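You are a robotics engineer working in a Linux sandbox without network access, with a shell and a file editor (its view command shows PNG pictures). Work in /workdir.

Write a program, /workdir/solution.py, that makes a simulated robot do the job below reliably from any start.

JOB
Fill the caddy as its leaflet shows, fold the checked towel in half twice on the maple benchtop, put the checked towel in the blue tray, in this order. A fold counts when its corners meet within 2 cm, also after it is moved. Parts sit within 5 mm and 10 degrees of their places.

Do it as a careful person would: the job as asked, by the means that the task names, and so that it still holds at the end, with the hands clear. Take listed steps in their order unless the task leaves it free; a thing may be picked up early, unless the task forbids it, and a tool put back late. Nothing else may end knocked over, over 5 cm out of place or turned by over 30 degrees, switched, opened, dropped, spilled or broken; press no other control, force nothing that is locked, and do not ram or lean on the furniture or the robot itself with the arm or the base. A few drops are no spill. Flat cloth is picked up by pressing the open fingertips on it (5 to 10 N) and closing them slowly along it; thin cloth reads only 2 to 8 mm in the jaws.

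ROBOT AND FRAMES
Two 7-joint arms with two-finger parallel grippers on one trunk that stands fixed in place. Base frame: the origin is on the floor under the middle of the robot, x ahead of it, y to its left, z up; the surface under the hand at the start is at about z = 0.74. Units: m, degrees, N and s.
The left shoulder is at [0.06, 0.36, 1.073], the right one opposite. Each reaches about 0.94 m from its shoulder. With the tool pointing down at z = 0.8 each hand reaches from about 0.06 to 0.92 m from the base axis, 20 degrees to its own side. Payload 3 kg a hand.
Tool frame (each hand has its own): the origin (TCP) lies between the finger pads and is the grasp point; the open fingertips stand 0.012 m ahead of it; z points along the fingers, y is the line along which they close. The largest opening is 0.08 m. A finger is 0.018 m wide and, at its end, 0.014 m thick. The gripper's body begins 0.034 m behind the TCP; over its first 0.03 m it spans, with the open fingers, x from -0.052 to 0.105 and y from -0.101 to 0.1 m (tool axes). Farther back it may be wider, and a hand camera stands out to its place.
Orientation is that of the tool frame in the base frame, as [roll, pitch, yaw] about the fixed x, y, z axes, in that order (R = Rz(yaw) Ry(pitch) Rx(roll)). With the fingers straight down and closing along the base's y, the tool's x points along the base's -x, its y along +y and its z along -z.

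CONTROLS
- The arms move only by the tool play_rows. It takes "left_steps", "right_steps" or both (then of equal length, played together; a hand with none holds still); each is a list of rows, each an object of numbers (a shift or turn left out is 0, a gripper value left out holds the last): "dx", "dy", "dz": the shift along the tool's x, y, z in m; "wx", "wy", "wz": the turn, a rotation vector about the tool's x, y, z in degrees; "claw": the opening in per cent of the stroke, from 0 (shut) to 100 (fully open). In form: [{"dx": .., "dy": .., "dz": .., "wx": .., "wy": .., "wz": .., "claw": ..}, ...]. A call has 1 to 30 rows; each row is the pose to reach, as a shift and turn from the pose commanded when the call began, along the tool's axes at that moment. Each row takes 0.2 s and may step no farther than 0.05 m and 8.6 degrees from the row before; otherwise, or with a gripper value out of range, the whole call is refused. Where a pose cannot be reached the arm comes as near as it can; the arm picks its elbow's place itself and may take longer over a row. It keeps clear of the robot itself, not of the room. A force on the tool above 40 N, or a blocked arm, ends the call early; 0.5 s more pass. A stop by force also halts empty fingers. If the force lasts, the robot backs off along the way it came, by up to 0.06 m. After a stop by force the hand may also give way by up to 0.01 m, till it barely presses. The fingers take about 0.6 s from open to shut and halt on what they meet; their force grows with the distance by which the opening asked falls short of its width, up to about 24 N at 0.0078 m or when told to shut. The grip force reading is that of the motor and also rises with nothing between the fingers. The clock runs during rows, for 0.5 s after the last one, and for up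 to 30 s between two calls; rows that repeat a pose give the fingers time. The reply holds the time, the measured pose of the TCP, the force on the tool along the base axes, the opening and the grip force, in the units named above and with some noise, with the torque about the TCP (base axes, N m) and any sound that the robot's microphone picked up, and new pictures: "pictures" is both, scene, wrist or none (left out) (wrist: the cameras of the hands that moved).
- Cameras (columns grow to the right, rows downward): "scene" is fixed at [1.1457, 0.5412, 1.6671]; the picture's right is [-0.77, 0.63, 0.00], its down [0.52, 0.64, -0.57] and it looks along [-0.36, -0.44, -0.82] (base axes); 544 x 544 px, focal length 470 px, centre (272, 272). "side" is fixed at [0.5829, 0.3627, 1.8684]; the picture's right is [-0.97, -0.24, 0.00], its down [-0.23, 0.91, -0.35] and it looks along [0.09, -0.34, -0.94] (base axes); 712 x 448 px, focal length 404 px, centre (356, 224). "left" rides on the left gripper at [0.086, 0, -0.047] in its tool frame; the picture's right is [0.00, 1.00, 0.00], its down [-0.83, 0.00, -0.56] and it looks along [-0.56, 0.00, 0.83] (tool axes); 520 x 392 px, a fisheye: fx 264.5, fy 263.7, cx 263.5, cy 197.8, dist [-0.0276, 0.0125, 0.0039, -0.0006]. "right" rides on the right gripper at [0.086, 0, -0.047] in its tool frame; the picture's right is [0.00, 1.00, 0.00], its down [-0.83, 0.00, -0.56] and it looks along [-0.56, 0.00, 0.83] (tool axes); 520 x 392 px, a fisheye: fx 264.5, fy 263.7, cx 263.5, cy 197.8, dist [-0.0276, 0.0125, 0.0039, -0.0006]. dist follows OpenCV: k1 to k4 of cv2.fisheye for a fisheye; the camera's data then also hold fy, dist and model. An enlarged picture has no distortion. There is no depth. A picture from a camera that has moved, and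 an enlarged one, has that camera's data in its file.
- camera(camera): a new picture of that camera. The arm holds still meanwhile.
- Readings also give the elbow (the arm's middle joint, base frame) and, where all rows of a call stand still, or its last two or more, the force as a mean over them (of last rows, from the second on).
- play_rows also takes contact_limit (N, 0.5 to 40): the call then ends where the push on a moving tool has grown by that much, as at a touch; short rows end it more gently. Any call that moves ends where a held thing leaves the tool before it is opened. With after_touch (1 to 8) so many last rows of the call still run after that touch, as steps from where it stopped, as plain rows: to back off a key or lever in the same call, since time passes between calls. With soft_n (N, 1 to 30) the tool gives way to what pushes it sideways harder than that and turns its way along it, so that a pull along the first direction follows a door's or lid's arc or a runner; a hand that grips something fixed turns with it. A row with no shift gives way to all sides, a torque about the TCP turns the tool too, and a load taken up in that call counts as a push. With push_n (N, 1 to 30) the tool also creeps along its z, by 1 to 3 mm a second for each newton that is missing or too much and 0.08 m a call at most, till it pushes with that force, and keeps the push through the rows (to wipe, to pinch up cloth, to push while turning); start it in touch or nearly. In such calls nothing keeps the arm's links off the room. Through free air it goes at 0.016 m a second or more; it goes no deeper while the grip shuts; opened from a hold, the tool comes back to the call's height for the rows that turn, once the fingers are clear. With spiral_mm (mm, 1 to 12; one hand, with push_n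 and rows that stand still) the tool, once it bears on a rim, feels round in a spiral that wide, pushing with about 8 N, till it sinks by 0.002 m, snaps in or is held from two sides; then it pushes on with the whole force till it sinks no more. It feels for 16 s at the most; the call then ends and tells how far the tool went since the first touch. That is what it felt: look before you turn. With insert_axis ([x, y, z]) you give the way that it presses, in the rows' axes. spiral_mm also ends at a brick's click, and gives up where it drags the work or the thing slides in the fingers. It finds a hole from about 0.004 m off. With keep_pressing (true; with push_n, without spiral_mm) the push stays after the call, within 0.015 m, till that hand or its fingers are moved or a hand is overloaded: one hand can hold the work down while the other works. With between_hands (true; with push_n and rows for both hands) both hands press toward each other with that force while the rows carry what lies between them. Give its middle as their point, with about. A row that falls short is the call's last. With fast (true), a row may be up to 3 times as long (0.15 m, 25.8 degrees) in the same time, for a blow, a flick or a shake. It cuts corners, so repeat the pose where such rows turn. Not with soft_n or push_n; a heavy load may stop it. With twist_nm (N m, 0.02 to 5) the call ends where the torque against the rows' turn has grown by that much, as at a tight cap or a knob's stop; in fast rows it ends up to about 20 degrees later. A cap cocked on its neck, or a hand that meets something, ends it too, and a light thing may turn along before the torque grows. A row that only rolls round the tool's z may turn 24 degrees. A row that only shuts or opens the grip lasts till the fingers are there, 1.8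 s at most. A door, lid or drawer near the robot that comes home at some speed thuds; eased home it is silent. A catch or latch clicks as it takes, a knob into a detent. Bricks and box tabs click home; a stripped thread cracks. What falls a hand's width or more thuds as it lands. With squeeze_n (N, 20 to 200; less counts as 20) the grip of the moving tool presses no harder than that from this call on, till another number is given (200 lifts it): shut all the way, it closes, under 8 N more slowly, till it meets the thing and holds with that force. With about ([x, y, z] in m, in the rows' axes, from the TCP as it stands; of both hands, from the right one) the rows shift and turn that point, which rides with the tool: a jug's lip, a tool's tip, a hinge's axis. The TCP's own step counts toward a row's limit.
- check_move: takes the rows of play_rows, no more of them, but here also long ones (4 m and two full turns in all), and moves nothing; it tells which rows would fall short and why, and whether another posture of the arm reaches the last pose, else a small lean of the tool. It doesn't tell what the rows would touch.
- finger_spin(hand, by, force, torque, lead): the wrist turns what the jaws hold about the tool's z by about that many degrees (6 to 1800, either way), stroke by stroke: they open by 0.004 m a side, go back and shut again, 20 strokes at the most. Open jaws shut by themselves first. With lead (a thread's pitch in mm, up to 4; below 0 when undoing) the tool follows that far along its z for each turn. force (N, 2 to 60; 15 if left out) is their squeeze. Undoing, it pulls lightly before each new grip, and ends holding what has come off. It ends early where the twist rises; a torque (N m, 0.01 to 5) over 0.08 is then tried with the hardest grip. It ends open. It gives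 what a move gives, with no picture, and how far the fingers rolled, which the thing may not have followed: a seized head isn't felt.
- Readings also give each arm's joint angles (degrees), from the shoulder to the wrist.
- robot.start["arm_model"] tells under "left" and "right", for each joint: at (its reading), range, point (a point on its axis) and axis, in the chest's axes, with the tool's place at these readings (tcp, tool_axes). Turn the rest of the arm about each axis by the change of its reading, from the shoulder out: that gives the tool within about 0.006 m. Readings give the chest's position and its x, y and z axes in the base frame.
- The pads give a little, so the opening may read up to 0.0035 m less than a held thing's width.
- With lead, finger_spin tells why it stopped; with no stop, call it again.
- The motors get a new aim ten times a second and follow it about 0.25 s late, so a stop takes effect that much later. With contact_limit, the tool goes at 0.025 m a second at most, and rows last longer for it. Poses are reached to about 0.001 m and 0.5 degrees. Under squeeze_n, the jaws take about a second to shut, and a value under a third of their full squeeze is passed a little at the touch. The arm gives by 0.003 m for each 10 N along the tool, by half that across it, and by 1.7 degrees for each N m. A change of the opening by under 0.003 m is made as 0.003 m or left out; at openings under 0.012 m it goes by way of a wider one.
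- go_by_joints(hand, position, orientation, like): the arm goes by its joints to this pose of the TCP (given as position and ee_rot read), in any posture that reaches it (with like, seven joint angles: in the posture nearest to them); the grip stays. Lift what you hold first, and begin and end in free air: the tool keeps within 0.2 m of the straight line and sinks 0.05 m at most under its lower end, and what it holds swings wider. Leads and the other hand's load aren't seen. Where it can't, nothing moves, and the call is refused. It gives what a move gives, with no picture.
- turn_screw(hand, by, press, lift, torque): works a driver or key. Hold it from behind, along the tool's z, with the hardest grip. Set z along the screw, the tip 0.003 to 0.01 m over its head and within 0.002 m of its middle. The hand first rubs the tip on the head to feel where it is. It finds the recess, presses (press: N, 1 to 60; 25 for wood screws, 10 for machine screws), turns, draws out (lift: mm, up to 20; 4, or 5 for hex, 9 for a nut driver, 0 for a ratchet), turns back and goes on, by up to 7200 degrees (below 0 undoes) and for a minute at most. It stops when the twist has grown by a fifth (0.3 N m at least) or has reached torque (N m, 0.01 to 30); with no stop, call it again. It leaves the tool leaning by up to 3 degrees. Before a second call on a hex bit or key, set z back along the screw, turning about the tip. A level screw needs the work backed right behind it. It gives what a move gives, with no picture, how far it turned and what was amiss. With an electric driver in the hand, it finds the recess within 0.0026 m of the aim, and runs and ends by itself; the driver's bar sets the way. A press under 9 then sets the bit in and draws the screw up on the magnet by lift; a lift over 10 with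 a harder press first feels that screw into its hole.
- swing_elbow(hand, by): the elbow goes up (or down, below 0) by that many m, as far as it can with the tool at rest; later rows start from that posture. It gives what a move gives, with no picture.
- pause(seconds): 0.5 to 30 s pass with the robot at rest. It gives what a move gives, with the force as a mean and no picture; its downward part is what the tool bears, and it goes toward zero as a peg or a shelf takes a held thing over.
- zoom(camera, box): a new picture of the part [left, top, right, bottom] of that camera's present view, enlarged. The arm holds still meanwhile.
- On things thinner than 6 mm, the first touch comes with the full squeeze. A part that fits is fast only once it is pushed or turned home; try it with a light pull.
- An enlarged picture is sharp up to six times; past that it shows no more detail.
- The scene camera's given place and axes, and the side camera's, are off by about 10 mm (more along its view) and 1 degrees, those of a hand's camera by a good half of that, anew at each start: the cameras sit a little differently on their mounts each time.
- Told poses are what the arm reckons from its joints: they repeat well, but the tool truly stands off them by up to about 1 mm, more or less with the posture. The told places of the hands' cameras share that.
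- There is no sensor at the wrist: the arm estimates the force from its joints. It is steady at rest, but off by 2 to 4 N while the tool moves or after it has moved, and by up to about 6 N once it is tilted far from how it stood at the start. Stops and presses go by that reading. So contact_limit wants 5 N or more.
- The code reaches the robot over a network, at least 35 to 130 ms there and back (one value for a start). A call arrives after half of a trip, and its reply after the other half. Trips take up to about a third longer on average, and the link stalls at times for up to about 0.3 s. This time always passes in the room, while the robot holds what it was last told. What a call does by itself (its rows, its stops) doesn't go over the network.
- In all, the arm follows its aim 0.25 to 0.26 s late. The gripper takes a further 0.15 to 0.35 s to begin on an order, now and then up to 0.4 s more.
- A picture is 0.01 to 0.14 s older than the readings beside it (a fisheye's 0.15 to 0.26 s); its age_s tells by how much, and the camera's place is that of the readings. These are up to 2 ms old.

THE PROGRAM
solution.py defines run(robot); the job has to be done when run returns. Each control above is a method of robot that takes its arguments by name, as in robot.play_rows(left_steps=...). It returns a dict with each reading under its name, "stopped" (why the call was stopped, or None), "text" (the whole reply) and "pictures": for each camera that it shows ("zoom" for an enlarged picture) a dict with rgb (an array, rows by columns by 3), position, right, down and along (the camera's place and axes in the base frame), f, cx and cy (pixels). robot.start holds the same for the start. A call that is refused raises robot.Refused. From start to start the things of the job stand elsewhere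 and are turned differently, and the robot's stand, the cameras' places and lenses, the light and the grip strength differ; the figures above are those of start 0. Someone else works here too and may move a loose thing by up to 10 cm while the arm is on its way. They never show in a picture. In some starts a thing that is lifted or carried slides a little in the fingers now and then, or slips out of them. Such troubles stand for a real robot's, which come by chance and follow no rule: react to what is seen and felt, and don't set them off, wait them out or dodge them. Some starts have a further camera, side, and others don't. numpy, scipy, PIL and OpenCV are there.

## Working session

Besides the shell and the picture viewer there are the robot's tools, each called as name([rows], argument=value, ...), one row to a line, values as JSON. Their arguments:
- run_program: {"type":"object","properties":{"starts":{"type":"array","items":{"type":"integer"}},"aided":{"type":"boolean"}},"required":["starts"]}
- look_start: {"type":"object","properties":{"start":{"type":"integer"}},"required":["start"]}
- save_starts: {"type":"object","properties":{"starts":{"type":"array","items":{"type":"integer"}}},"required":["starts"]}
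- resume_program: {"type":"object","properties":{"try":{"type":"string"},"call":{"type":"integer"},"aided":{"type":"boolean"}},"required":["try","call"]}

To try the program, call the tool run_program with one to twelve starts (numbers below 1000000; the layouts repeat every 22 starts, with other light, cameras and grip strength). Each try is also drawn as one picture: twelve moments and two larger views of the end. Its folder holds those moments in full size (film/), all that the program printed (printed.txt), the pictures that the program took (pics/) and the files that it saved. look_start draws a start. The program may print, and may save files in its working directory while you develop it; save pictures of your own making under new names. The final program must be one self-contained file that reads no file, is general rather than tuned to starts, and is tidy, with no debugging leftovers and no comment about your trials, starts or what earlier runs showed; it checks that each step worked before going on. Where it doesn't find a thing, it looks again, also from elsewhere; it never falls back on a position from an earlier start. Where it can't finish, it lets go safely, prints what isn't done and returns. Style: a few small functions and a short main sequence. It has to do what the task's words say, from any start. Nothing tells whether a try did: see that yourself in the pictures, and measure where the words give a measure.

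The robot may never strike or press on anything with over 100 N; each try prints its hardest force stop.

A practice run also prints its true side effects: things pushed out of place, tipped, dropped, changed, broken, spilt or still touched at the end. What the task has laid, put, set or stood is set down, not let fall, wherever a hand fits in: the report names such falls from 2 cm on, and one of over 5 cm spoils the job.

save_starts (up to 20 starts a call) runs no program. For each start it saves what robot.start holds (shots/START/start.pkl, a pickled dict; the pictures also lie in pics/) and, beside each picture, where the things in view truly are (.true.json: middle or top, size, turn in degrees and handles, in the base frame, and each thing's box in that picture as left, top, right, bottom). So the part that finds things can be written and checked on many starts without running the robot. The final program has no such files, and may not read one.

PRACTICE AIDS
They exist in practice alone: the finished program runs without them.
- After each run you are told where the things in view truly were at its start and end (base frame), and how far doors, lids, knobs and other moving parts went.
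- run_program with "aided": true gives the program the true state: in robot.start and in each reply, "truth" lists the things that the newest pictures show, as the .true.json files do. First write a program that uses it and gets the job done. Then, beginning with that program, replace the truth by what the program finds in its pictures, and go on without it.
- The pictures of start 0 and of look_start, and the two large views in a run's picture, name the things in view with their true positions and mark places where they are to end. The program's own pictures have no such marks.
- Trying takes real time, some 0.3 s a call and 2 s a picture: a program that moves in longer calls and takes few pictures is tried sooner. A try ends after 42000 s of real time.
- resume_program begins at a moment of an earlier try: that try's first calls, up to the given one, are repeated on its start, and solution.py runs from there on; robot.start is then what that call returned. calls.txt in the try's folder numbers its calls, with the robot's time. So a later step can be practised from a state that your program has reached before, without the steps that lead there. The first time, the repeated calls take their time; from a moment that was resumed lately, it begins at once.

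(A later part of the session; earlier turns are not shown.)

```bash
cd /workdir && cat dev/p0_head.py dev/p1_arms.py dev/p2_see.py
```

```text
"""Fills the seasoning caddy, folds the checked towel in half twice and lays it in the blue tray."""
from collections import namedtuple
from copy import copy
from itertools import product

import cv2
import numpy as np
from scipy.optimize import least_squares
from scipy.spatial.transform import Rotation

BENCH = 0.74
SIDE = {"left": 1, "right": -1}


class Mishap(Exception):
    """A step did not work."""


class Slip(Mishap):
    """The robot felt something leave the jaws."""


def expect(condition, complaint):
    if not condition:
        raise Mishap(complaint)


def turn(angle):
    c, s = np.cos(np.radians(angle)), np.sin(np.radians(angle))
    return np.array([[c, -s], [s, c]])


def wrap(angle, period=360):
    return (angle + period / 2) % period - period / 2


# The arms. A pose is x, y, z, yaw, pitch, roll; at zero angles the fingers point down, the camera toward the robot.


def rotation(pose):
    return Rotation.from_euler("ZYX", np.asarray(pose, float)[..., 3:] + [180, 0, 180], degrees=True)


def raised(pose, height):
    return np.add(pose, [0, 0, height, 0, 0, 0])


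def at_height(pose, z):
    return raised(pose, z - pose[2])


def within_turn(hand, yaw):
    """The same yaw, counted within the range that the hand's wrist can turn through."""
    return wrap(yaw + 45 * SIDE[hand]) - 45 * SIDE[hand]


def spare_reach(hand, pose):
    fingers = rotation(pose).apply([0, 0, 1])
    arm = np.asarray(pose)[..., :3] - 0.207 * fingers - [0.06, 0.36 * SIDE[hand], 1.073]
    return 0.712 - np.hypot((arm * fingers).sum(-1), np.linalg.norm(np.cross(arm, fingers), axis=-1) - 0.088)


def claw(opening):
    return min(float(opening) / 0.0008, 100.0)


def finger(opening, side):
    """Points on a finger, in the tool's frame."""
    outline = [(0, 0.012), (0.014, 0.012), (0.014, -0.004), (0.02, -0.013), (0.026, -0.022), (0.026, -0.034)]
    return np.array([[x, side * (opening / 2 + y), z] for x in (-0.01, 0, 0.01) for y, z in outline])


def gripper(opening):
    """Points on the fingers, the gripper's body, its camera and the wrist, in the tool's frame."""
    body = [*product((-0.019, 0, 0.019), np.linspace(-0.1, 0.1, 17), [-0.034]),
            *product((-0.028, 0.028), np.linspace(-0.1, 0.1, 11), (-0.07, -0.105)),
            *product((-0.055, -0.03), (-0.018, 0, 0.018), (-0.046, -0.083, -0.12, -0.16))]
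    camera = [[x, y, z] for y in (-0.014, 0, 0.014) for x, z in ((0.098, -0.049), (0.077, -0.062), (0.111, -0.07))]
    return np.vstack([finger(opening, 1), finger(opening, -1), body, camera])


def in_own_view(opening):
    """The pieces of a gripper that its camera sees, as points in the tool's frame."""
    body = [[*product([0.013], (y, y + 0.04), (-0.034, -0.06))] for y in np.linspace(-0.1, 0.06, 5)]
    return body + [np.vstack([finger(opening, side), [0.012, side * 0.07, -0.06]]) for side in (1, -1)]


class Arms:
    def __init__(self, robot):
        self.robot, self.reading, self.aims, self.woods = robot, robot.start, {}, {}
        self.mounts = {hand: np.zeros(6) for hand in SIDE}

    def call(self, control, **arguments):
        try:
            reply = getattr(self.robot, control)(**arguments)
        except self.robot.Refused as refusal:
            raise Mishap(f"{control} was refused: {refusal}")
        self.reading = {**self.reading, **reply}
        return reply

    def pose(self, hand):
        roll, pitch, yaw = self.reading[hand + "_ee_rot"]
        pose = np.r_[self.reading[hand + "_position"], within_turn(hand, yaw - 180), pitch, wrap(roll - 180)]
        aim = self.aims.get(hand, pose)
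        return np.r_[pose[:3], aim[3:]] if (rotation(aim).inv() * rotation(pose)).magnitude() < 0.035 else pose

    def width(self, hand):
        return self.reading[hand + "_gripper_width"]

    def rows(self, hand, path, opening):
        back = Rotation.from_euler("xyz", self.reading[hand + "_ee_rot"], degrees=True).inv()
        steps = np.c_[back.apply(path[:, :3] - self.pose(hand)[:3]), (back * rotation(path)).as_rotvec(degrees=True)]
        self.aims[hand] = path[-1]
        jaws = {} if opening is None else {"claw": claw(opening)}
        return [dict(zip(("dx", "dy", "dz", "wx", "wy", "wz"), step), **jaws) for step in steps.tolist()]

    def move(self, routes, step=0.04, opening=None, hold=0, **feel):
        """Takes the hands through their poses together. With a contact limit, tells whether they touched something."""
        routes = {hand: np.vstack([self.pose(hand), route]) for hand, route in routes.items()}
        legs = np.abs(np.diff(list(routes.values()), axis=1))
        counts = np.maximum(np.linalg.norm(legs[..., :3], axis=-1) / step, legs[..., 3:].sum(-1) / 7.5).max(0)
        times = np.concatenate([leg + np.linspace(0, 1, int(count) + 2)[1:] for leg, count in enumerate(counts)]
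                               + [[len(counts)] * hold])
        for first in range(0, len(times), 30):
            paths = {hand: np.transpose([np.interp(times[first:first + 30], range(len(route)), c) for c in route.T])
                     for hand, route in routes.items()}
            steps = {hand + "_steps": self.rows(hand, path, opening) for hand, path in paths.items()}
            stop = self.call("play_rows", **steps, **feel)["stopped"]
            if stop and "left the tool" in stop:
                raise Slip("something has slipped out of the jaws")
            if stop:
                expect(feel, stop)
                return True
            for hand, path in paths.items():
                if np.linalg.norm(self.pose(hand)[:3] - path[-1, :3]) > 0.015:
                    self.swing(hand, self.pose(hand), list(self.reading[hand + "_joint angles"]))
                    raise Mishap(f"the {hand} hand fell short")
        return False

    def swing(self, hand, pose, posture):
        self.aims[hand] = np.array(pose, float)
        stop = self.call("go_by_joints", hand=hand, position=self.aims[hand][:3].tolist(), like=posture,
                         orientation=rotation(pose).as_euler("xyz", degrees=True).tolist())["stopped"]
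        expect(not stop, stop)

    def park(self, hand):
        self.swing(hand, [0.5, 0.45 * SIDE[hand], 1.03, 0, 0, 0], [0, 0, 0, 125, 0, 58, 0])

    def grip(self, hands, opening):
        steps = {hand + "_steps": [{"claw": claw(opening)}] * 2 for hand in hands}
        if self.call("play_rows", **steps)["stopped"]:
            self.call("play_rows", **steps)

    def look(self, hand):
        pose, picture = self.pose(hand), self.call("camera", camera=hand)["pictures"][hand]
        blinds = [rotation(pose).apply(points) + pose[:3] for points in in_own_view(self.width(hand))]
        view = View(picture, self.mounts[hand], blinds, self.woods.get(hand))
        self.woods.setdefault(hand, view.wood)
        return view

    def overlook(self, hand, y):
        """Views down on a part of the bench, from different places and with the camera turned and tilted."""
        views = []
        for x, yaw, pitch in ((0.7, -80, -30), (0.72, 0, 12), (0.645, 0, -20), (0.695, 90, -30), (0.74, 170, -30)):
            self.move({hand: [[x, y, 0.98, -SIDE[hand] * yaw, pitch, 0]]}, opening=0.08, hold=2)
            views.append(self.look(hand))
        return views


# The things' shapes, given in mm. A spot is x, y, height above the bench, heading, tilt and twist.

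Shape = namedtuple("Shape", "lines solid colour symmetry handle", defaults=[()])
Find = namedtuple("Find", "spot quality")


def rectangle(length, width, z, x=0, y=0, corner=0):
    angles = np.radians(np.arange(5, 360, 10))
    around = np.c_[np.cos(angles), np.sin(angles)]
    xy = np.sign(around) * [length / 2 - corner, width / 2 - corner] + corner * around + [x, y]
    return np.c_[xy, np.full(len(xy), z)] / 1000


def ring(diameter, z, x=0, y=0):
    return rectangle(diameter, diameter, z, x, y, diameter / 2)


def pot(sections, colour, symmetry=1):
    return Shape(sections[-1:], np.vstack(sections), colour, symmetry)


def scoop(length, bowl, height, colour):
    middle = (bowl - length) / 2
    lines = [ring(bowl - 2, height + 1, middle), rectangle(length - bowl, 12.5, height - 0.7, bowl / 2)]
    handle = [np.array([*product((length / 2 - reach, length / 2), (-6.2, 6.2), (low, height - 0.7))]) / 1000
              for reach, low in ((length - bowl, height - 3.5), (4, 0))]
    return Shape(lines, np.vstack([ring(bowl, z, middle) for z in (0, height)]), colour, 360, handle)


ANY = (-9, 9)
PALE = ((-0.1, 1), (-0.2, -0.08), (0.15, 0.3))
SHAPES = {
    "mustard pot": pot([ring(52, 0), ring(53.5, 56), ring(50.5, 76.5)], (ANY, (-0.15, 0.1), (-2, -0.27))),
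    "cayenne tin": pot([rectangle(29, 42, 0), rectangle(29.6, 42, 78)], (ANY, (0.5, 2), (-0.2, 0.2)), 180),
    "cornstarch shaker": pot([ring(48, 0), ring(48, 86.5)], PALE),
    "salt shaker": pot([ring(33.5, 0), ring(34.4, 40), ring(28.7, 66)], PALE),
    "tablespoon": scoop(89.5, 35.3, 20, ((-3, -0.3), (-0.2, 0), (0.05, 0.4))),
    "teaspoon": scoop(78, 24.6, 15, ((-3, 0.1), (0.25, 1.2), (-2, -0.1))),
    "caddy": Shape([rectangle(260, 76, 26, 0, 30), rectangle(260, 60, 12, 0, -38), ring(59, 26, -89.6, 30),
                    rectangle(36, 49.5, 26, -25.5, 30), ring(54.4, 26, 36.6, 30), ring(40.6, 26, 100.5, 30),
                    ring(40.4, 12, -90.3, -40), rectangle(11, 18.5, 12, -21.1, -40), ring(31, 12, 36.3, -40),
                    rectangle(11, 18.5, 12, 100.2, -40)], None, (ANY, (0.06, 0.2), (-0.2, -0.05)), 360),
    "tray": Shape([rectangle(275, 235, 20, corner=17)], None, (ANY, (-2, -0.25), (0.35, 2)), 180),
}


def placed(points, spot):
    return points @ Rotation.from_euler("ZYZ", spot[3:], degrees=True).as_matrix().T + spot[:3] + [0, 0, BENCH]


def along(loop, gap=0.003):
    """Evenly spaced points on a closed line, each with a neighbour a little further on."""
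    loop = np.vstack([loop, loop[0]])
    run = np.r_[0, np.cumsum(np.linalg.norm(np.diff(loop, axis=0), axis=1))]
    at = np.arange(gap / 2, run[-1], gap)
    return np.stack([np.transpose([np.interp(at + ahead, run, c) for c in loop.T]) for ahead in (0, 0.0005)], 1)


def field(x0, x1, y0, y1, cell):
    return np.stack(np.meshgrid(np.arange(x0, x1, cell), np.arange(y0, y1, cell), indexing="ij"), -1)


def hull(points):
    return cv2.convexHull(points.astype(np.float32), clockwise=True, returnPoints=False)[:, 0]


# Seeing

WIDE = (0.012, 0.008, 0.005, 0.003, 0.002, 0.0015)  # how far from a shape's lines edges are sought, round by round


class View:
    """A hand camera's picture. Its colours are brightness, redness and blueness against the bench's wood."""

    def __init__(self, picture, mount, blinds, usual_wood=None):
        self.picture, self.mount, self.wood = picture, mount, 0
        self.axes = np.array([picture[axis] for axis in ("right", "down", "along")])
        self.logs = cv2.GaussianBlur(np.log(picture["rgb"].astype(np.float32) + 10), (0, 0), 0.8)
        rows, columns = np.indices(self.logs.shape[:2])
        hidden = (np.hypot(columns - picture["cx"], rows - picture["cy"]) > picture["f"]).astype(np.uint8)
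        for points in blinds:
            cv2.fillConvexPoly(hidden, cv2.convexHull(self.pixels(points).astype(np.int32)), 1)
        self.logs[cv2.dilate(hidden, np.ones((11, 11))) > 0] = np.nan
        bench = self.chart(field(0.55, 1.02, -0.68, 0.68, 0.006), 0).reshape(-1, 3)
        bench = bench[bench[:, 1] > bench[:, 2] + 0.12]
        self.wood = np.median(bench, 0) if usual_wood is None else usual_wood
        for reach in (0.1, 0.06):
            self.wood = np.median(bench[np.linalg.norm((bench - self.wood)[:, 1:], axis=1) < reach], 0)

    def local(self, points):
        told = (points - self.picture["position"]) @ self.axes.T
        return (told - self.mount[:3]) @ Rotation.from_rotvec(self.mount[3:]).as_matrix()

    def pixels(self, points):
        lens, local = self.picture, self.local(points)
        across = np.linalg.norm(local[..., :2], axis=-1, keepdims=True) + 1e-9
        angle = np.minimum(np.arctan2(across, local[..., 2:]), 1.5)
        radius = angle * np.polyval(np.r_[lens["dist"][::-1], 1], angle ** 2)
        return local[..., :2] / across * radius * [lens["f"], lens["fy"]] + [lens["cx"], lens["cy"]]

    def sample(self, pixels):
        return cv2.remap(self.logs, pixels.astype(np.float32), None, cv2.INTER_LINEAR, borderValue=[np.nan] * 3)

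    def chart(self, grid, height):
        """The colours on a level plane at that height above the bench."""
        red, green, blue = np.moveaxis(self.sample(self.pixels(np.insert(grid, 2, BENCH + height, -1))), -1, 0)
        return np.stack([green, red - green, blue - green], -1) - self.wood


def likeness(chart, colour):
    return np.exp(-(((chart - np.clip(chart, *np.transpose(colour))) / [0.2, 0.06, 0.06]) ** 2).sum(-1))


def clues(charts, colour):
    """Where the charts have edges, by their doubled angle, and where they have the colour."""
    dx, dy = np.gradient(charts + charts[..., :1] * [0, 1, 1], axis=(1, 2))
    edge = np.stack([(dx ** 2 - dy ** 2).sum(-1), (2 * dx * dy).sum(-1)])
    layers = np.array([*edge / (np.hypot(*edge) + 0.01), likeness(charts, colour)], np.float32)
    layers = np.nansum(layers, 1) / np.maximum(np.isfinite(layers).sum(1), len(charts) / 2)
    return [cv2.GaussianBlur(layer, (0, 0), 0.8) for layer in layers.astype(np.float32)]


def stencil(lines, heading):
    """The clues that level lines, given in cells, leave at this heading."""
    half = int(max(np.linalg.norm(line[..., :2], axis=-1).max() for line in lines)) + 2
    kernel = np.zeros((3, 2 * half + 1, 2 * half + 1), np.float32)
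    for line in lines:
        points = line[..., :2] @ turn(heading).T
        cells = np.round(points[:, 0] + half).astype(np.int32)
        normals = -np.exp(2j * np.angle((points[:, 1] - points[:, 0]) @ [1, 1j]))
        kernel[:2, cells[:, 0], cells[:, 1]] = normals.real, normals.imag
        cv2.fillPoly(kernel[2], [cells[:, ::-1].copy()], 1)
    kernel[2] *= sum(map(len, lines)) / kernel[2].sum()
    return kernel


def level_lines(shape, stance):
    if not stance[1]:
        return [line + [0, 0, stance[0]] for line in shape.lines]
    solids = [placed(solid, np.r_[0, 0, stance[0] - BENCH, 0, stance[1:]]) for solid in (shape.solid, *shape.handle)]
    return [np.insert(solid[hull(solid[:, :2]), :2], 2, solid[:, 2].mean(), 1) for solid in solids]


def search(shape, views, area, stance, count):
    """The spots in the area where the shape shows best, in a stance of height, tilt and twist."""
    cell, stride = (0.004, 4) if shape.solid is None else (0.002, 8)
    grid, levels, headings = field(*area, cell), {}, range(0, 360 if stance[1] else shape.symmetry, stride)
    for line in level_lines(shape, stance):
        levels.setdefault(line[0, 2], []).append(along(line, cell) / cell)
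    seen = {z: clues(np.array([view.chart(grid, z) for view in views]), shape.colour) for z in levels}
    scores = np.array([sum(cv2.filter2D(layer, -1, kernel, borderType=cv2.BORDER_CONSTANT)
                           for z in levels for layer, kernel in zip(seen[z], stencil(levels[z], heading)))
                       for heading in headings])
    for _ in range(count):
        best, row, column = np.unravel_index(scores.argmax(), scores.shape)
        yield np.r_[grid[row, column], stance[0], headings[best], stance[1:]]
        scores[:, np.linalg.norm(grid - grid[row, column], axis=-1) < 0.015] = -np.inf


def edges(shape, spot, view, reach):
    """Points on the shape's lines, their normals in the picture, the edges seen by them, and the count in view."""
    loops = [] if spot[4] else list(shape.lines)
    if shape.solid is not None:
        for solid in (shape.solid, *shape.handle) if spot[4] else [shape.solid]:
            local = view.local(placed(solid, spot))
            loops.append(solid[hull(local[:, :2] / local[:, 2:])])
    points = np.vstack([along(loop) for loop in loops])
    here, ahead = view.pixels(placed(points[:, 0], spot)), view.pixels(placed(points[:, 1], spot))
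    normals = (ahead - here) @ turn(-90)
    normals /= np.linalg.norm(normals, axis=1, keepdims=True) + 1e-9
    scale = view.picture["f"] / np.linalg.norm(placed(points[:, 0], spot).mean(0) - view.picture["position"])
    shifts = np.linspace(-1, 1, 25)
    across = here[:, None] + (reach * scale + 1) * shifts[:, None] * normals[:, None]
    outward = view.sample(across + normals[:, None]) - view.sample(across - normals[:, None])
    contrast = np.linalg.norm(outward, axis=-1) * (outward[..., 2] > 0 if shape.handle else 1)
    peaks = (contrast[:, 1:-1] > np.maximum(contrast[:, :-2], 0.09)) & (contrast[:, 1:-1] >= contrast[:, 2:])
    merit = np.where(peaks, np.sqrt(contrast[:, 1:-1]) * (1.3 - shifts[1:-1] ** 2), 0)
    found, seen = peaks.any(1), across[np.arange(len(across)), merit.argmax(1) + 1]
    return points[found, 0], normals[found] / scale, seen[found], np.isfinite(contrast[:, 12]).sum()


def misses(matches, spot, views):
    return np.concatenate([((view.pixels(placed(points, spot)) - seen) * normals).sum(1)
                           for (points, normals, seen, _), view in zip(matches, views)])


def tint(shape, spot, views):
    """How much of the shape's top has its colour."""
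    line = along(level_lines(shape, spot[[2, 4, 5]])[0])[:, 0]
    inside = (line.mean(0) + np.multiply.outer([0.4, 0.8], line - line.mean(0)))[..., :2] @ turn(spot[3]).T + spot[:2]
    alike = np.array([likeness(view.chart(inside, line[0, 2]), shape.colour) for view in views])
    return np.nansum(alike) / max(np.isfinite(alike).sum(), 20)


def relief(shape, spot, views):
    """How well colour tells the shape's silhouette from its surroundings; about 1 where the shape really is."""
    told = total = 0
    for view in views:
        inside = np.zeros(view.logs.shape[:2], np.uint8)
        for solid in (shape.solid, *shape.handle):
            cv2.fillConvexPoly(inside, cv2.convexHull(view.pixels(placed(solid, spot)).round().astype(np.int32)), 1)
        near = (cv2.dilate(inside, np.ones((11, 11))) > 0) & np.isfinite(view.logs[..., 0])
        if near.sum() > 200:
            colours, sides = view.logs[near] - view.logs[near].mean(0), inside[near] - inside[near].mean()
            told, total = told + sides @ colours @ np.linalg.pinv(colours) @ sides, total + sides @ sides
    return told / max(0.75 * total, 1)


def fit(shape, spot, views, free_height=False, reaches=WIDE[2:], tinted=True):
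    """The spot refined on the edges in the views, and how well edges and colour bear it out, from 0 to 1."""
    units = np.array([1, 1, free_height, 1000 * (shape.symmetry > 1 or spot[4] > 0), 0, 0])
    for reach in reaches:
        matches = [edges(shape, spot, view, reach) for view in views]
        result = least_squares(lambda step: np.r_[0.3 * step, misses(matches, spot + step * units, views)],
                               np.zeros(6), loss="cauchy", f_scale=reach / 3, gtol=1e-12)
        spot = spot + result.x * units
    share = (np.abs(result.fun[6:]) < 0.0012).sum() / max(sum(match[3] for match in matches), 30)
    if tinted:
        share *= min(2 * tint(shape, spot, views), 1) * (relief(shape, spot, views) if shape.handle else 1)
    return Find(spot, share)


def find(shape, views, area, stances=((0, 0, 0),), **options):
    guesses = [spot for stance in stances for spot in search(shape, views, area, stance, 3)]
    return max((fit(shape, spot, views, **options) for spot in guesses), key=lambda found: found.quality)


def adjust(spots, matches, views, reach):
    """Corrects the mount of the views' camera, and the spots of the matched things, until they suit the matches."""
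    mount, before = views[0].mount, np.array([spots[name] for name in matches])
    units = np.array([[1, 1, 0, 1000 * (SHAPES[name].symmetry > 1), 0, 0] for name in matches])

    def errors(values):
        mount[:] = values[:6]
        spots.update(zip(matches, before + values[6:].reshape(-1, 6) * units))
        return np.concatenate([0.1 * values] + [misses(matches[name], spots[name], views) for name in matches])

    errors(least_squares(errors, np.r_[mount, np.zeros(units.size)], loss="cauchy", f_scale=reach / 3, gtol=1e-12).x)


def refine(spots, names, views):
    for reach in WIDE[2:]:
        matches = {name: [edges(SHAPES[name], spots[name], view, reach) for view in views] for name in names}
        adjust(spots, matches, views, reach)


def calibrate(spots, name, views, area):
    """Finds the thing in each view alone, and corrects the camera's mount until the views agree on one spot."""
    shape, stances = SHAPES[name], [(-0.01, 0, 0), (0.01, 0, 0)]
    views[0].mount[:] = 0
    finds = [find(shape, [view], area, stances, free_height=True, reaches=WIDE[1:-1]) for view in views]
    spots[name] = best = max(finds, key=lambda found: found.quality).spot * [1, 1, 0, 1, 0, 0]
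    alone = [np.r_[spot[:3], best[3] + wrap(spot[3] - best[3], shape.symmetry), 0, 0] for spot, _ in finds]
    adjust(spots, {name: [edges(shape, spot, view, 0.002) for spot, view in zip(alone, views)]}, views, 0.012)
    refine(spots, [name], views)
```

```bash
cd /workdir && cat dev/p3_caddy.py
```

```text
# Filling the caddy. A grip is a pose told from a spot's place and heading.

POTS = {"mustard pot": (-0.0896, 0.03), "cayenne tin": (-0.0255, 0.03), "cornstarch shaker": (0.0366, 0.03),
        "salt shaker": (0.1005, 0.03)}
SEATS = {**POTS, "tablespoon": (-0.0638, -0.04), "teaspoon": (0.0628, -0.04)}  # in the leaflet's order
SCOOP_GRIPS = {"tablespoon": (0.036, (-0.029, -0.0016, 0.025, 34, 14, -8)),  # by the bowl, leaning away from the pots
               "teaspoon": (0.012, (0.017, 0, 0.02, 0, 0, -10))}  # by the handle
MARKS = {"mustard pot": (0.0765, 0, -1), "cayenne tin": (0.053, 1, 1), "cornstarch shaker": (0.0865, 0, 1),
         "salt shaker": (0.067, 0, 1)}  # where holes, print or a lack of seeds tell a pot's top from its base
PARTS_AREA, WITHIN_REACH, PARTS_MIDDLE = (0.5, 1.03, -0.7, 0.14), (0.5, 0.9, -0.7, 0.14), -0.28
SPARE_PLACES = field(0.62, 0.72, -0.59, -0.15, 0.03).reshape(-1, 2)  # where a fallen part may be put down
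CLEAR, ROUNDS = BENCH + 0.19, 20
Plan = namedtuple("Plan", "pick put goal width")


def seat(spots, name):
    return np.r_[placed(np.r_[SEATS[name], 0], spots["caddy"])[:2], 0.006, spots["caddy"][3], 0, 0]


def seated(spots, name, spot):
    x, y, z, heading, tilt, _ = spot - seat(spots, name)
    return np.hypot(x, y) < 0.004 and z < 0.0035 and abs(wrap(heading, SHAPES[name].symmetry)) < 8 and not tilt


def around(spot):
    return np.clip(np.repeat(spot[:2], 2) + [-0.2, 0.2, -0.2, 0.2], [0.51, 0.7, -0.69, -0.5], [0.8, 0.97, 0, 0.2])


def end_for_end(name, spot):
    return spot + np.r_[turn(spot[3]) @ [SHAPES[name].solid[:, 2].max(), 0], 0, 180, 0, 0]


def gilded(view):
    """A copy of the view in which the mustard's seeds and label have the colour of its lid, and the rest is wood."""
    red, green, blue = np.moveaxis(np.nan_to_num(view.logs), -1, 0)
    disc = cv2.getStructuringElement(cv2.MORPH_ELLIPSE, (11, 11))
    seeds = cv2.morphologyEx(red, cv2.MORPH_CLOSE, disc) - cv2.morphologyEx(red, cv2.MORPH_OPEN, disc) > 0.15
    mask = seeds | (red - green < view.wood[1] - 0.18) | (blue - green < view.wood[2] - 0.22)
    painted, wood = copy(view), view.wood[0] + np.array([view.wood[1], 0, view.wood[2]])
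    gold = cv2.GaussianBlur(cv2.medianBlur(mask.astype(np.uint8), 9).astype(float), (0, 0), 1)[..., None] * [0, 0, -0.5]
    painted.logs = np.where(np.isnan(view.logs), np.nan, wood + gold).astype(np.float32)
    return painted


def find_lying(name, views):
    """A toppled pot. Which end is its top is left open."""
    shape = SHAPES[name]._replace(colour=(ANY, *SHAPES[name].colour[1:]))
    stances = [(np.ptp(shape.solid[:, twist // 90]) / 2, 90, twist) for twist in range(0, shape.symmetry, 90)]
    views = [gilded(view) for view in views] if name == "mustard pot" else views
    guesses = [guess for stance in stances for guess in search(shape, views, WITHIN_REACH, stance, 20)]
    fits = [fit(shape, guess, views, reaches=WIDE).spot for guess in guesses]
    merits = [0.8 * relief(shape, spot, views) * min(2 * tint(shape, spot, views), 1) for spot in fits]
    return Find(fits[np.argmax(merits)], max(merits))


def find_tipped(shape, views, last):
    """A scoop that lies on its side or its rim, on the bench or the caddy's ledge."""
    middle, (radius, height) = shape.solid[:, 0].mean(), shape.solid[:, 1:].max(0)
    slope = (radius - 0.006) / (shape.handle[0].max() - middle)
    stances = [(radius + middle * slope, 90, side * (90 - np.degrees(slope))) for side in (1, -1)] + [(height, 180, 90)]
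    return find(shape, views, around(last), [*stances, *np.add(stances, [0.012, 0, 0])])


def locate(spots, name, views, area=PARTS_AREA):
    """Brings the thing's spot up to date, and tells whether it was seen. A pocket is allowed to hide some of a part."""
    def merit(found):
        return found.quality * (1.5 if free and seated(spots, name, found.spot) else 1)

    shape, free, last = SHAPES[name], name in SEATS, spots.get(name)
    best = Find(np.zeros(6), 0) if last is None else fit(shape, last, views, free and not last[4])
    if merit(best) < 0.6 or last[4]:
        best = max(best, find(shape, views, area, [(0, 0, 0), (0.012, 0, 0)][:1 + free], free_height=free), key=merit)
    if last is not None and free and merit(best) < (0.8 if shape.handle else 0.6):
        best = max(best, find_tipped(shape, views, last) if shape.handle else find_lying(name, views), key=merit)
    if merit(best) < 0.35:
        return False
    spot = spots[name] = best.spot
    if free and not spot[4]:
        on_caddy = room(np.r_[spot[:2], BENCH + 0.006], {"caddy": spots["caddy"]}) < 0 or spot[2] > 0.005
        spot[2] = max(spot[2], 0.006) * on_caddy
    return True


def survey(arms, spots, y):
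    """Looks from above, and gives the names of the things that were seen."""
    views = arms.overlook("right", y)
    afresh = "caddy" not in spots or not locate(spots, "caddy", views)
    if afresh:
        calibrate(spots, "caddy", views, PARTS_AREA)
    seen = [name for name in ("caddy", *SEATS) if locate(spots, name, views)]
    if afresh and seen:
        refine(spots, seen, views)
    return seen


def confirm(arms, name, spot):
    found = fit(SHAPES[name], spot, [arms.look("right")], tinted=False)
    expect(found.quality > 0.33 + 0.17 * (name != "caddy" and not spot[2]), f"the {name} is not where it should be")
    return found.spot


def find_top(arms, name, spot):
    """Looks from both ends at a pot that lies along the bench, and gives its spot with the top at the proper end."""
    def grain(guess):
        mark, side = gripping(guess, [height, 0, on_flank * guess[2], 0, 0, 0])[:3], np.sign(wrap(guess[3]))
        arms.move({"right": [[mark[0], mark[1] + 0.03 * side, BENCH + 0.13, -85 * side, 10, 0]]}, hold=2)
        view = arms.look("right")
        patch = view.sample(view.pixels(mark) + field(-7, 8, -7, 8, 1))[..., 1]
        return sign * np.std(patch - cv2.GaussianBlur(patch, (0, 0), 2))

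    height, on_flank, sign = MARKS[name]
    arms.move({"right": [[*spot[:2], CLEAR, 0, 0, 0]]})
    return max(spot, end_for_end(name, spot), key=grain)


def gripping(spot, grips):
    poses = np.array(grips, float)
    poses[..., :2] = poses[..., :2] @ turn(spot[3]).T
    poses[..., :4] += spot[:4] + [0, 0, BENCH, 0]
    poses[..., 3] = within_turn("right", poses[..., 3])
    return poses


def room(points, others):
    """How far the points are from the bench and the other things."""
    gap = 3 * (points[..., 2] - BENCH + 0.002)
    for name, spot in others.items():
        shape = SHAPES[name]
        local = (points - placed(np.zeros(3), spot)) @ Rotation.from_euler("ZYZ", spot[3:], degrees=True).as_matrix()
        for block in shape.lines[:2] if shape.symmetry == 360 else [shape.solid]:
            outside = np.maximum(block.min(0) * [1, 1, 0] - local, local - block.max(0))
            if shape.symmetry == 1:
                outside[..., 0] = np.hypot(local[..., 0], local[..., 1]) - block[:, 0].max()
            gap = np.minimum(gap, outside.max(-1))
    return gap


def clearing(middle, diameter, others):
    """How far the other things keep from a disc on the bench."""
    disc = np.vstack([ring(diameter * share, 10) for share in (0.25, 0.6, 1)])
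    return room(disc + [*middle[:2], BENCH], others).min()


def ease(poses, opening, others):
    """The margin that each pose leaves to the other things and to the arm's limits."""
    points = gripper(opening) @ rotation(poses).as_matrix().transpose(0, 2, 1) + poses[:, None, :3]
    wrist = poses[:, 3] - np.degrees(np.arctan2(poses[:, 1] + 0.36, poses[:, 0] - 0.06))
    margins = [room(points, others).min(1), 0.8 * spare_reach("right", poses) + 0.004, (150 - np.abs(wrist - 45)) / 300]
    return np.minimum(np.min(margins, 0), 0.012) - 4e-5 * np.abs(poses[:, 4:]).sum(1) - 5e-6 * np.abs(poses[:, 3])


def next_move(spots, name, others, balked):
    """Where the part goes next, its width in the jaws, and sets of grips to take it and to leave it with."""
    shape, spot = SHAPES[name], spots[name]
    top = shape.solid[:, 2].max()
    if name in SCOOP_GRIPS and (spot[2] or balked):
        return free_scoop(name, spot, others, balked)
    if spot[4]:
        return stand_pot(name, spot, others)
    if name in POTS:
        yaws, width = range(0, 360, 10) if shape.symmetry == 1 else (90, 270), np.ptp(shape.solid[:, 0])
        grips = [[[0, 0, top - depth, yaw, lean, 0] for yaw in yaws]
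                 for lean, depth in product(range(-35, 36, 5), (0.017, 0.013, 0.009))]
    else:
        width, (x, y, z, yaw, pitch, roll) = SCOOP_GRIPS[name]
        grips = [[[x, y, z, yaw, pitch, roll]], [[x, y, z, yaw + 180, -pitch, -roll]]]
    return seat(spots, name), width, zip(grips, grips)


def stand_pot(name, spot, others):
    """The move for a toppled pot: it is stood up where it lies or, without room for that, laid ready elsewhere."""
    solid = SHAPES[name].solid
    top, width = solid[:, 2].max(), np.ptp(solid[:, int(spot[5] == 0)])
    pick, put = [[top - 0.017, 0, 0.004, 0, -45, 0]], [[0, 0, top - 0.017, 0, 45, 0]]

    def freedom(lying):
        ways = [lying, end_for_end(name, lying)]
        poses = np.vstack([[*gripping(way, pick), *gripping(way * [1, 1, 0, 1, 0, 0], put)] for way in ways])
        return min(ease(poses, width + 0.016, others).min(), 3 * clearing(np.mean(ways, 0), 90, others))

    places = [np.r_[place, spot[2], 90, spot[4:]] for place in SPARE_PLACES]
    goal = max(places, key=lambda place: freedom(place) - 0.005 * np.hypot(*(place - spot)[:2]))
    if abs(wrap(spot[3] + 90, 180)) < 25 and freedom(spot) > min(0.004, freedom(goal) - 0.006):
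        return np.r_[spot[:2], 0, spot[3] + spot[5], 0, 0], width, [(pick, put - np.r_[0, 0, 0, spot[5], 0, 0])]
    goal = goal if wrap(spot[3]) > 0 else end_for_end(name, goal)
    grips = [[[top / 2 + off, 0, *rest]] for off, *rest
             in product((0, -0.02, 0.02), (0.004, 0.009), (0, 180), range(-30, 31, 10), (-15, 0, 15))]
    return goal, width, zip(grips, grips)


def rolling_grips(name, spot):
    """Grips on a tipped scoop's bowl, each with a pitch at which it rolls onto its next face when it is let go."""
    solid = SHAPES[name].solid
    (radius, height), (drop, y) = solid[:, 1:].max(0), solid[:, 0].mean() * turn(spot[5])[:, 0]
    if spot[4] == 90:
        place, ways = (height - 0.015, y, 0.008 - drop), [(180, 15, -45), (0, -28, 32)]
    else:
        place, ways = (0, y, 0.021 - height), [(0, 32, -45), (0, -45, 32), (180, 32, -45), (180, -45, 32)]
    return 2 * radius, [([*place, yaw, pitch, 0], last_pitch) for yaw, pitch, last_pitch in ways]


def shifting_grips(name, spot):
    """Sets of grips, on the bowl and on the handle, by which a scoop can be moved as it lies, each with its pitch."""
    def fan(place, spread):
        yaws = np.add.outer([0, 180], np.linspace(-spread, spread, 5)).ravel() + 90 * bool(spot[4])
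        return [([*place, *angles], angles[1]) for angles in product(yaws, range(-30, 31, 10), range(-15, 16, 5))]

    solid = SHAPES[name].solid
    bowl = placed(solid.mean(0), np.r_[0, 0, 0.01 - BENCH, 0, spot[4:]])
    yield np.ptp(solid[:, 2 if spot[4] == 90 else 1]), fan(bowl, 15 if spot[4] == 90 else 40)
    if not spot[4]:
        yield 0.012, fan([0.005, 0, bowl[2] + 0.003], 15) + fan([0.017, 0, bowl[2] + 0.003], 15)


def free_scoop(name, spot, others, balked):
    """The move for a scoop that lies awkwardly: it is put down in the open and, if it can be, a face nearer upright."""
    options = []
    for width, choices in [rolling_grips(name, spot)] * bool(spot[4] and not balked) + [*shifting_grips(name, spot)]:
        margins = ease(gripping(spot, [grip for grip, _ in choices]), width + 0.016, others)
        options.append((min(margins.max(), 0.002), width, *choices[margins.argmax()]))
    _, width, pick, pitch = max(options, key=lambda option: option[0])
    put = [0, 0, 0.022, pick[3], pitch, pick[5]]

    def freedom(goal):
        way = np.linspace(gripping(spot, pick), gripping(goal, put), 12)[1:]
        return min(ease(raised(way, 0.02), width, others).min(), clearing(goal, 160, others))

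    places = [np.r_[place, 0, heading, 0, 0] for place, heading in product(SPARE_PLACES, (-90, 90))]
    goal = max(places, key=lambda place: freedom(place) - 0.01 * np.hypot(place[0] - 0.68, place[1] - spot[1]))
    return goal, width, [([pick], [put])]


def plan_move(spots, name, balked):
    others = {key: spot for key, spot in spots.items() if key != name}
    goal, width, choices = next_move(spots, name, others, balked)
    best = -np.inf
    for picks, puts in choices:
        start, end = gripping(spots[name], picks), gripping(goal, puts)
        taking, leaving = ease(start, width + 0.016, others)[:, None], ease(end, width + 0.008, others)
        merit = np.minimum(taking, leaving) + 0.1 * (taking + leaving) - 1e-5 * np.abs(start[:, 3:4] - end[:, 3])
        merit -= 0.4 * picks[0][2]
        if merit.max() > best:
            pick, put = np.unravel_index(merit.argmax(), merit.shape)
            best, margin = merit.max(), min(taking[pick, 0], leaving[put])
            plan = Plan(picks[pick], puts[put], goal, width)
    expect(margin > -0.015, f"the hand cannot get at the {name}")
    return plan


def holds_part(arms, width):
    return abs(arms.width("right") - width + 0.002) < 0.006


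def pick_up(arms, spots, name, plan):
    def sighted():
        return spots[name] if name in POTS and spots[name][4] else confirm(arms, name, spots[name])

    hover = at_height(gripping(spots[name], plan.pick), CLEAR)
    halfway = (arms.pose("right") + hover) / 2 * [1, 1, 1, 1, 0, 0]
    arms.move({"right": [halfway, hover]}, opening=plan.width + 0.016, hold=2)
    spots[name] = sighted()
    pose = gripping(spots[name], plan.pick)
    arms.move({"right": [raised(pose, 0.04)]}, step=0.02, hold=2)
    expect(np.hypot(*(sighted() - spots[name])[:2]) < 0.005, f"the {name} has moved")
    expect(lower(arms, pose, 8) < 0.004, f"something is in the way to the {name}")
    arms.grip(["right"], 0)
    expect(holds_part(arms, plan.width), f"the fingers missed the {name}")
    return pose


def lower(arms, pose, force=6):
    """Goes gently down to the pose, and tells how far above it the hand came to rest."""
    arms.move({"right": [pose]}, step=0.005, contact_limit=force)
    return arms.pose("right")[2] - pose[2]


def carry(arms, pose, width, lift):
    here = arms.pose("right")
    level = max(pose[2] + lift, here[2])
    arms.move({"right": [at_height(here, level)]}, step=0.015)
    arms.move({"right": [at_height(pose, level)]}, step=0.025)
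    arms.move({"right": [raised(pose, 0.035)]}, step=0.012, hold=2)
    expect(holds_part(arms, width), "the part has slipped out")


def insert(arms, pose, slack):
    """Lowers the held part into its pocket, feeling for it if the part stops more than the slack too high."""
    if all(lower(arms, raised(pose, -0.005), force) > slack + 0.005 for force in (6, 15)):
        down = rotation(pose).inv().apply([0, 0, -1]).tolist()
        arms.call("play_rows", right_steps=[{}] * 5, push_n=9, spiral_mm=4, insert_axis=down)
        expect(arms.pose("right")[2] < pose[2] + slack, "the part does not go into its pocket")


def let_go(arms, width, back=0):
    """Opens the jaws, draws them back along the fingers by that much, and rises."""
    arms.grip(["right"], width + 0.008)
    here = arms.pose("right")
    clear = here - np.r_[rotation(here).apply([0, 0, back]), 0, 0, 0]
    arms.move({"right": [clear, at_height(clear, CLEAR)]}, step=0.02, hold=2)


def move_part(arms, spots, name, balked):
    """Takes the part to its pocket; a fallen one is first put upright, one move at a time."""
    plan = plan_move(spots, name, balked)
    if name in POTS and plan.goal[4] < spots[name][4]:
        spots[name] = find_top(arms, name, spots[name])
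        plan = plan_move(spots, name, balked)
    into_caddy = seated(spots, name, plan.goal)
    lift = 0.105 if name in POTS and np.hypot(*(plan.goal - spots[name])[:2]) > 0.01 else 0.035
    taken, goal = pick_up(arms, spots, name, plan), plan.goal
    try:
        carry(arms, gripping(goal, plan.put), plan.width, lift)
        if into_caddy:
            spots["caddy"] = confirm(arms, "caddy", spots["caddy"])
            goal = seat(spots, name)
            arms.move({"right": [raised(gripping(goal, plan.put), 0.032)]}, hold=1)
            insert(arms, gripping(goal, plan.put), 0.01 if name in POTS else 0.004)
        else:
            lower(arms, raised(gripping(goal, plan.put), -0.012))
    except Mishap:
        spots[name] = spots[name] + (arms.pose("right") - taken) * [1, 1, 0, 1, 0, 0]
        arms.grip(["right"], 0)
        if holds_part(arms, plan.width):
            carry(arms, taken, plan.width, lift)
            lower(arms, raised(taken, -0.005))
        raise
    spots[name] = goal
    let_go(arms, plan.width, 0 if into_caddy else 0.03)
    if into_caddy:
        spots[name] = confirm(arms, name, goal)


def fill_caddy(arms, spots):
    """Puts the parts in, in order, and looks everything over after each mishap and at the end."""
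    loose, setbacks = list(SEATS), 0
    for _ in range(ROUNDS):
        focus = spots[loose[0]][1] if loose and loose[0] in spots else PARTS_MIDDLE
        try:
            seen = survey(arms, spots, (PARTS_MIDDLE + focus) / 2 + (0, 0, 0.08, -0.1)[setbacks % 4])
            loose = [name for name in SEATS if name not in seen or not seated(spots, name, spots[name])]
            if not loose:
                return arms.park("right")
            for name in list(loose):
                expect("caddy" in seen and name in seen, f"the caddy or the {name} was not seen")
                move_part(arms, spots, name, balked=setbacks % 3 == 2)
                setbacks = 0
                if not seated(spots, name, spots[name]):
                    break
                loose.remove(name)
        except Mishap as mishap:
            print(f"Looking again: {mishap}.")
            setbacks = 0 if isinstance(mishap, Slip) else setbacks + 1
            let_go(arms, arms.width("right"))
            if setbacks > 1:
                arms.park("right")
    raise Mishap("not in the caddy: " + ", ".join(loose))
```

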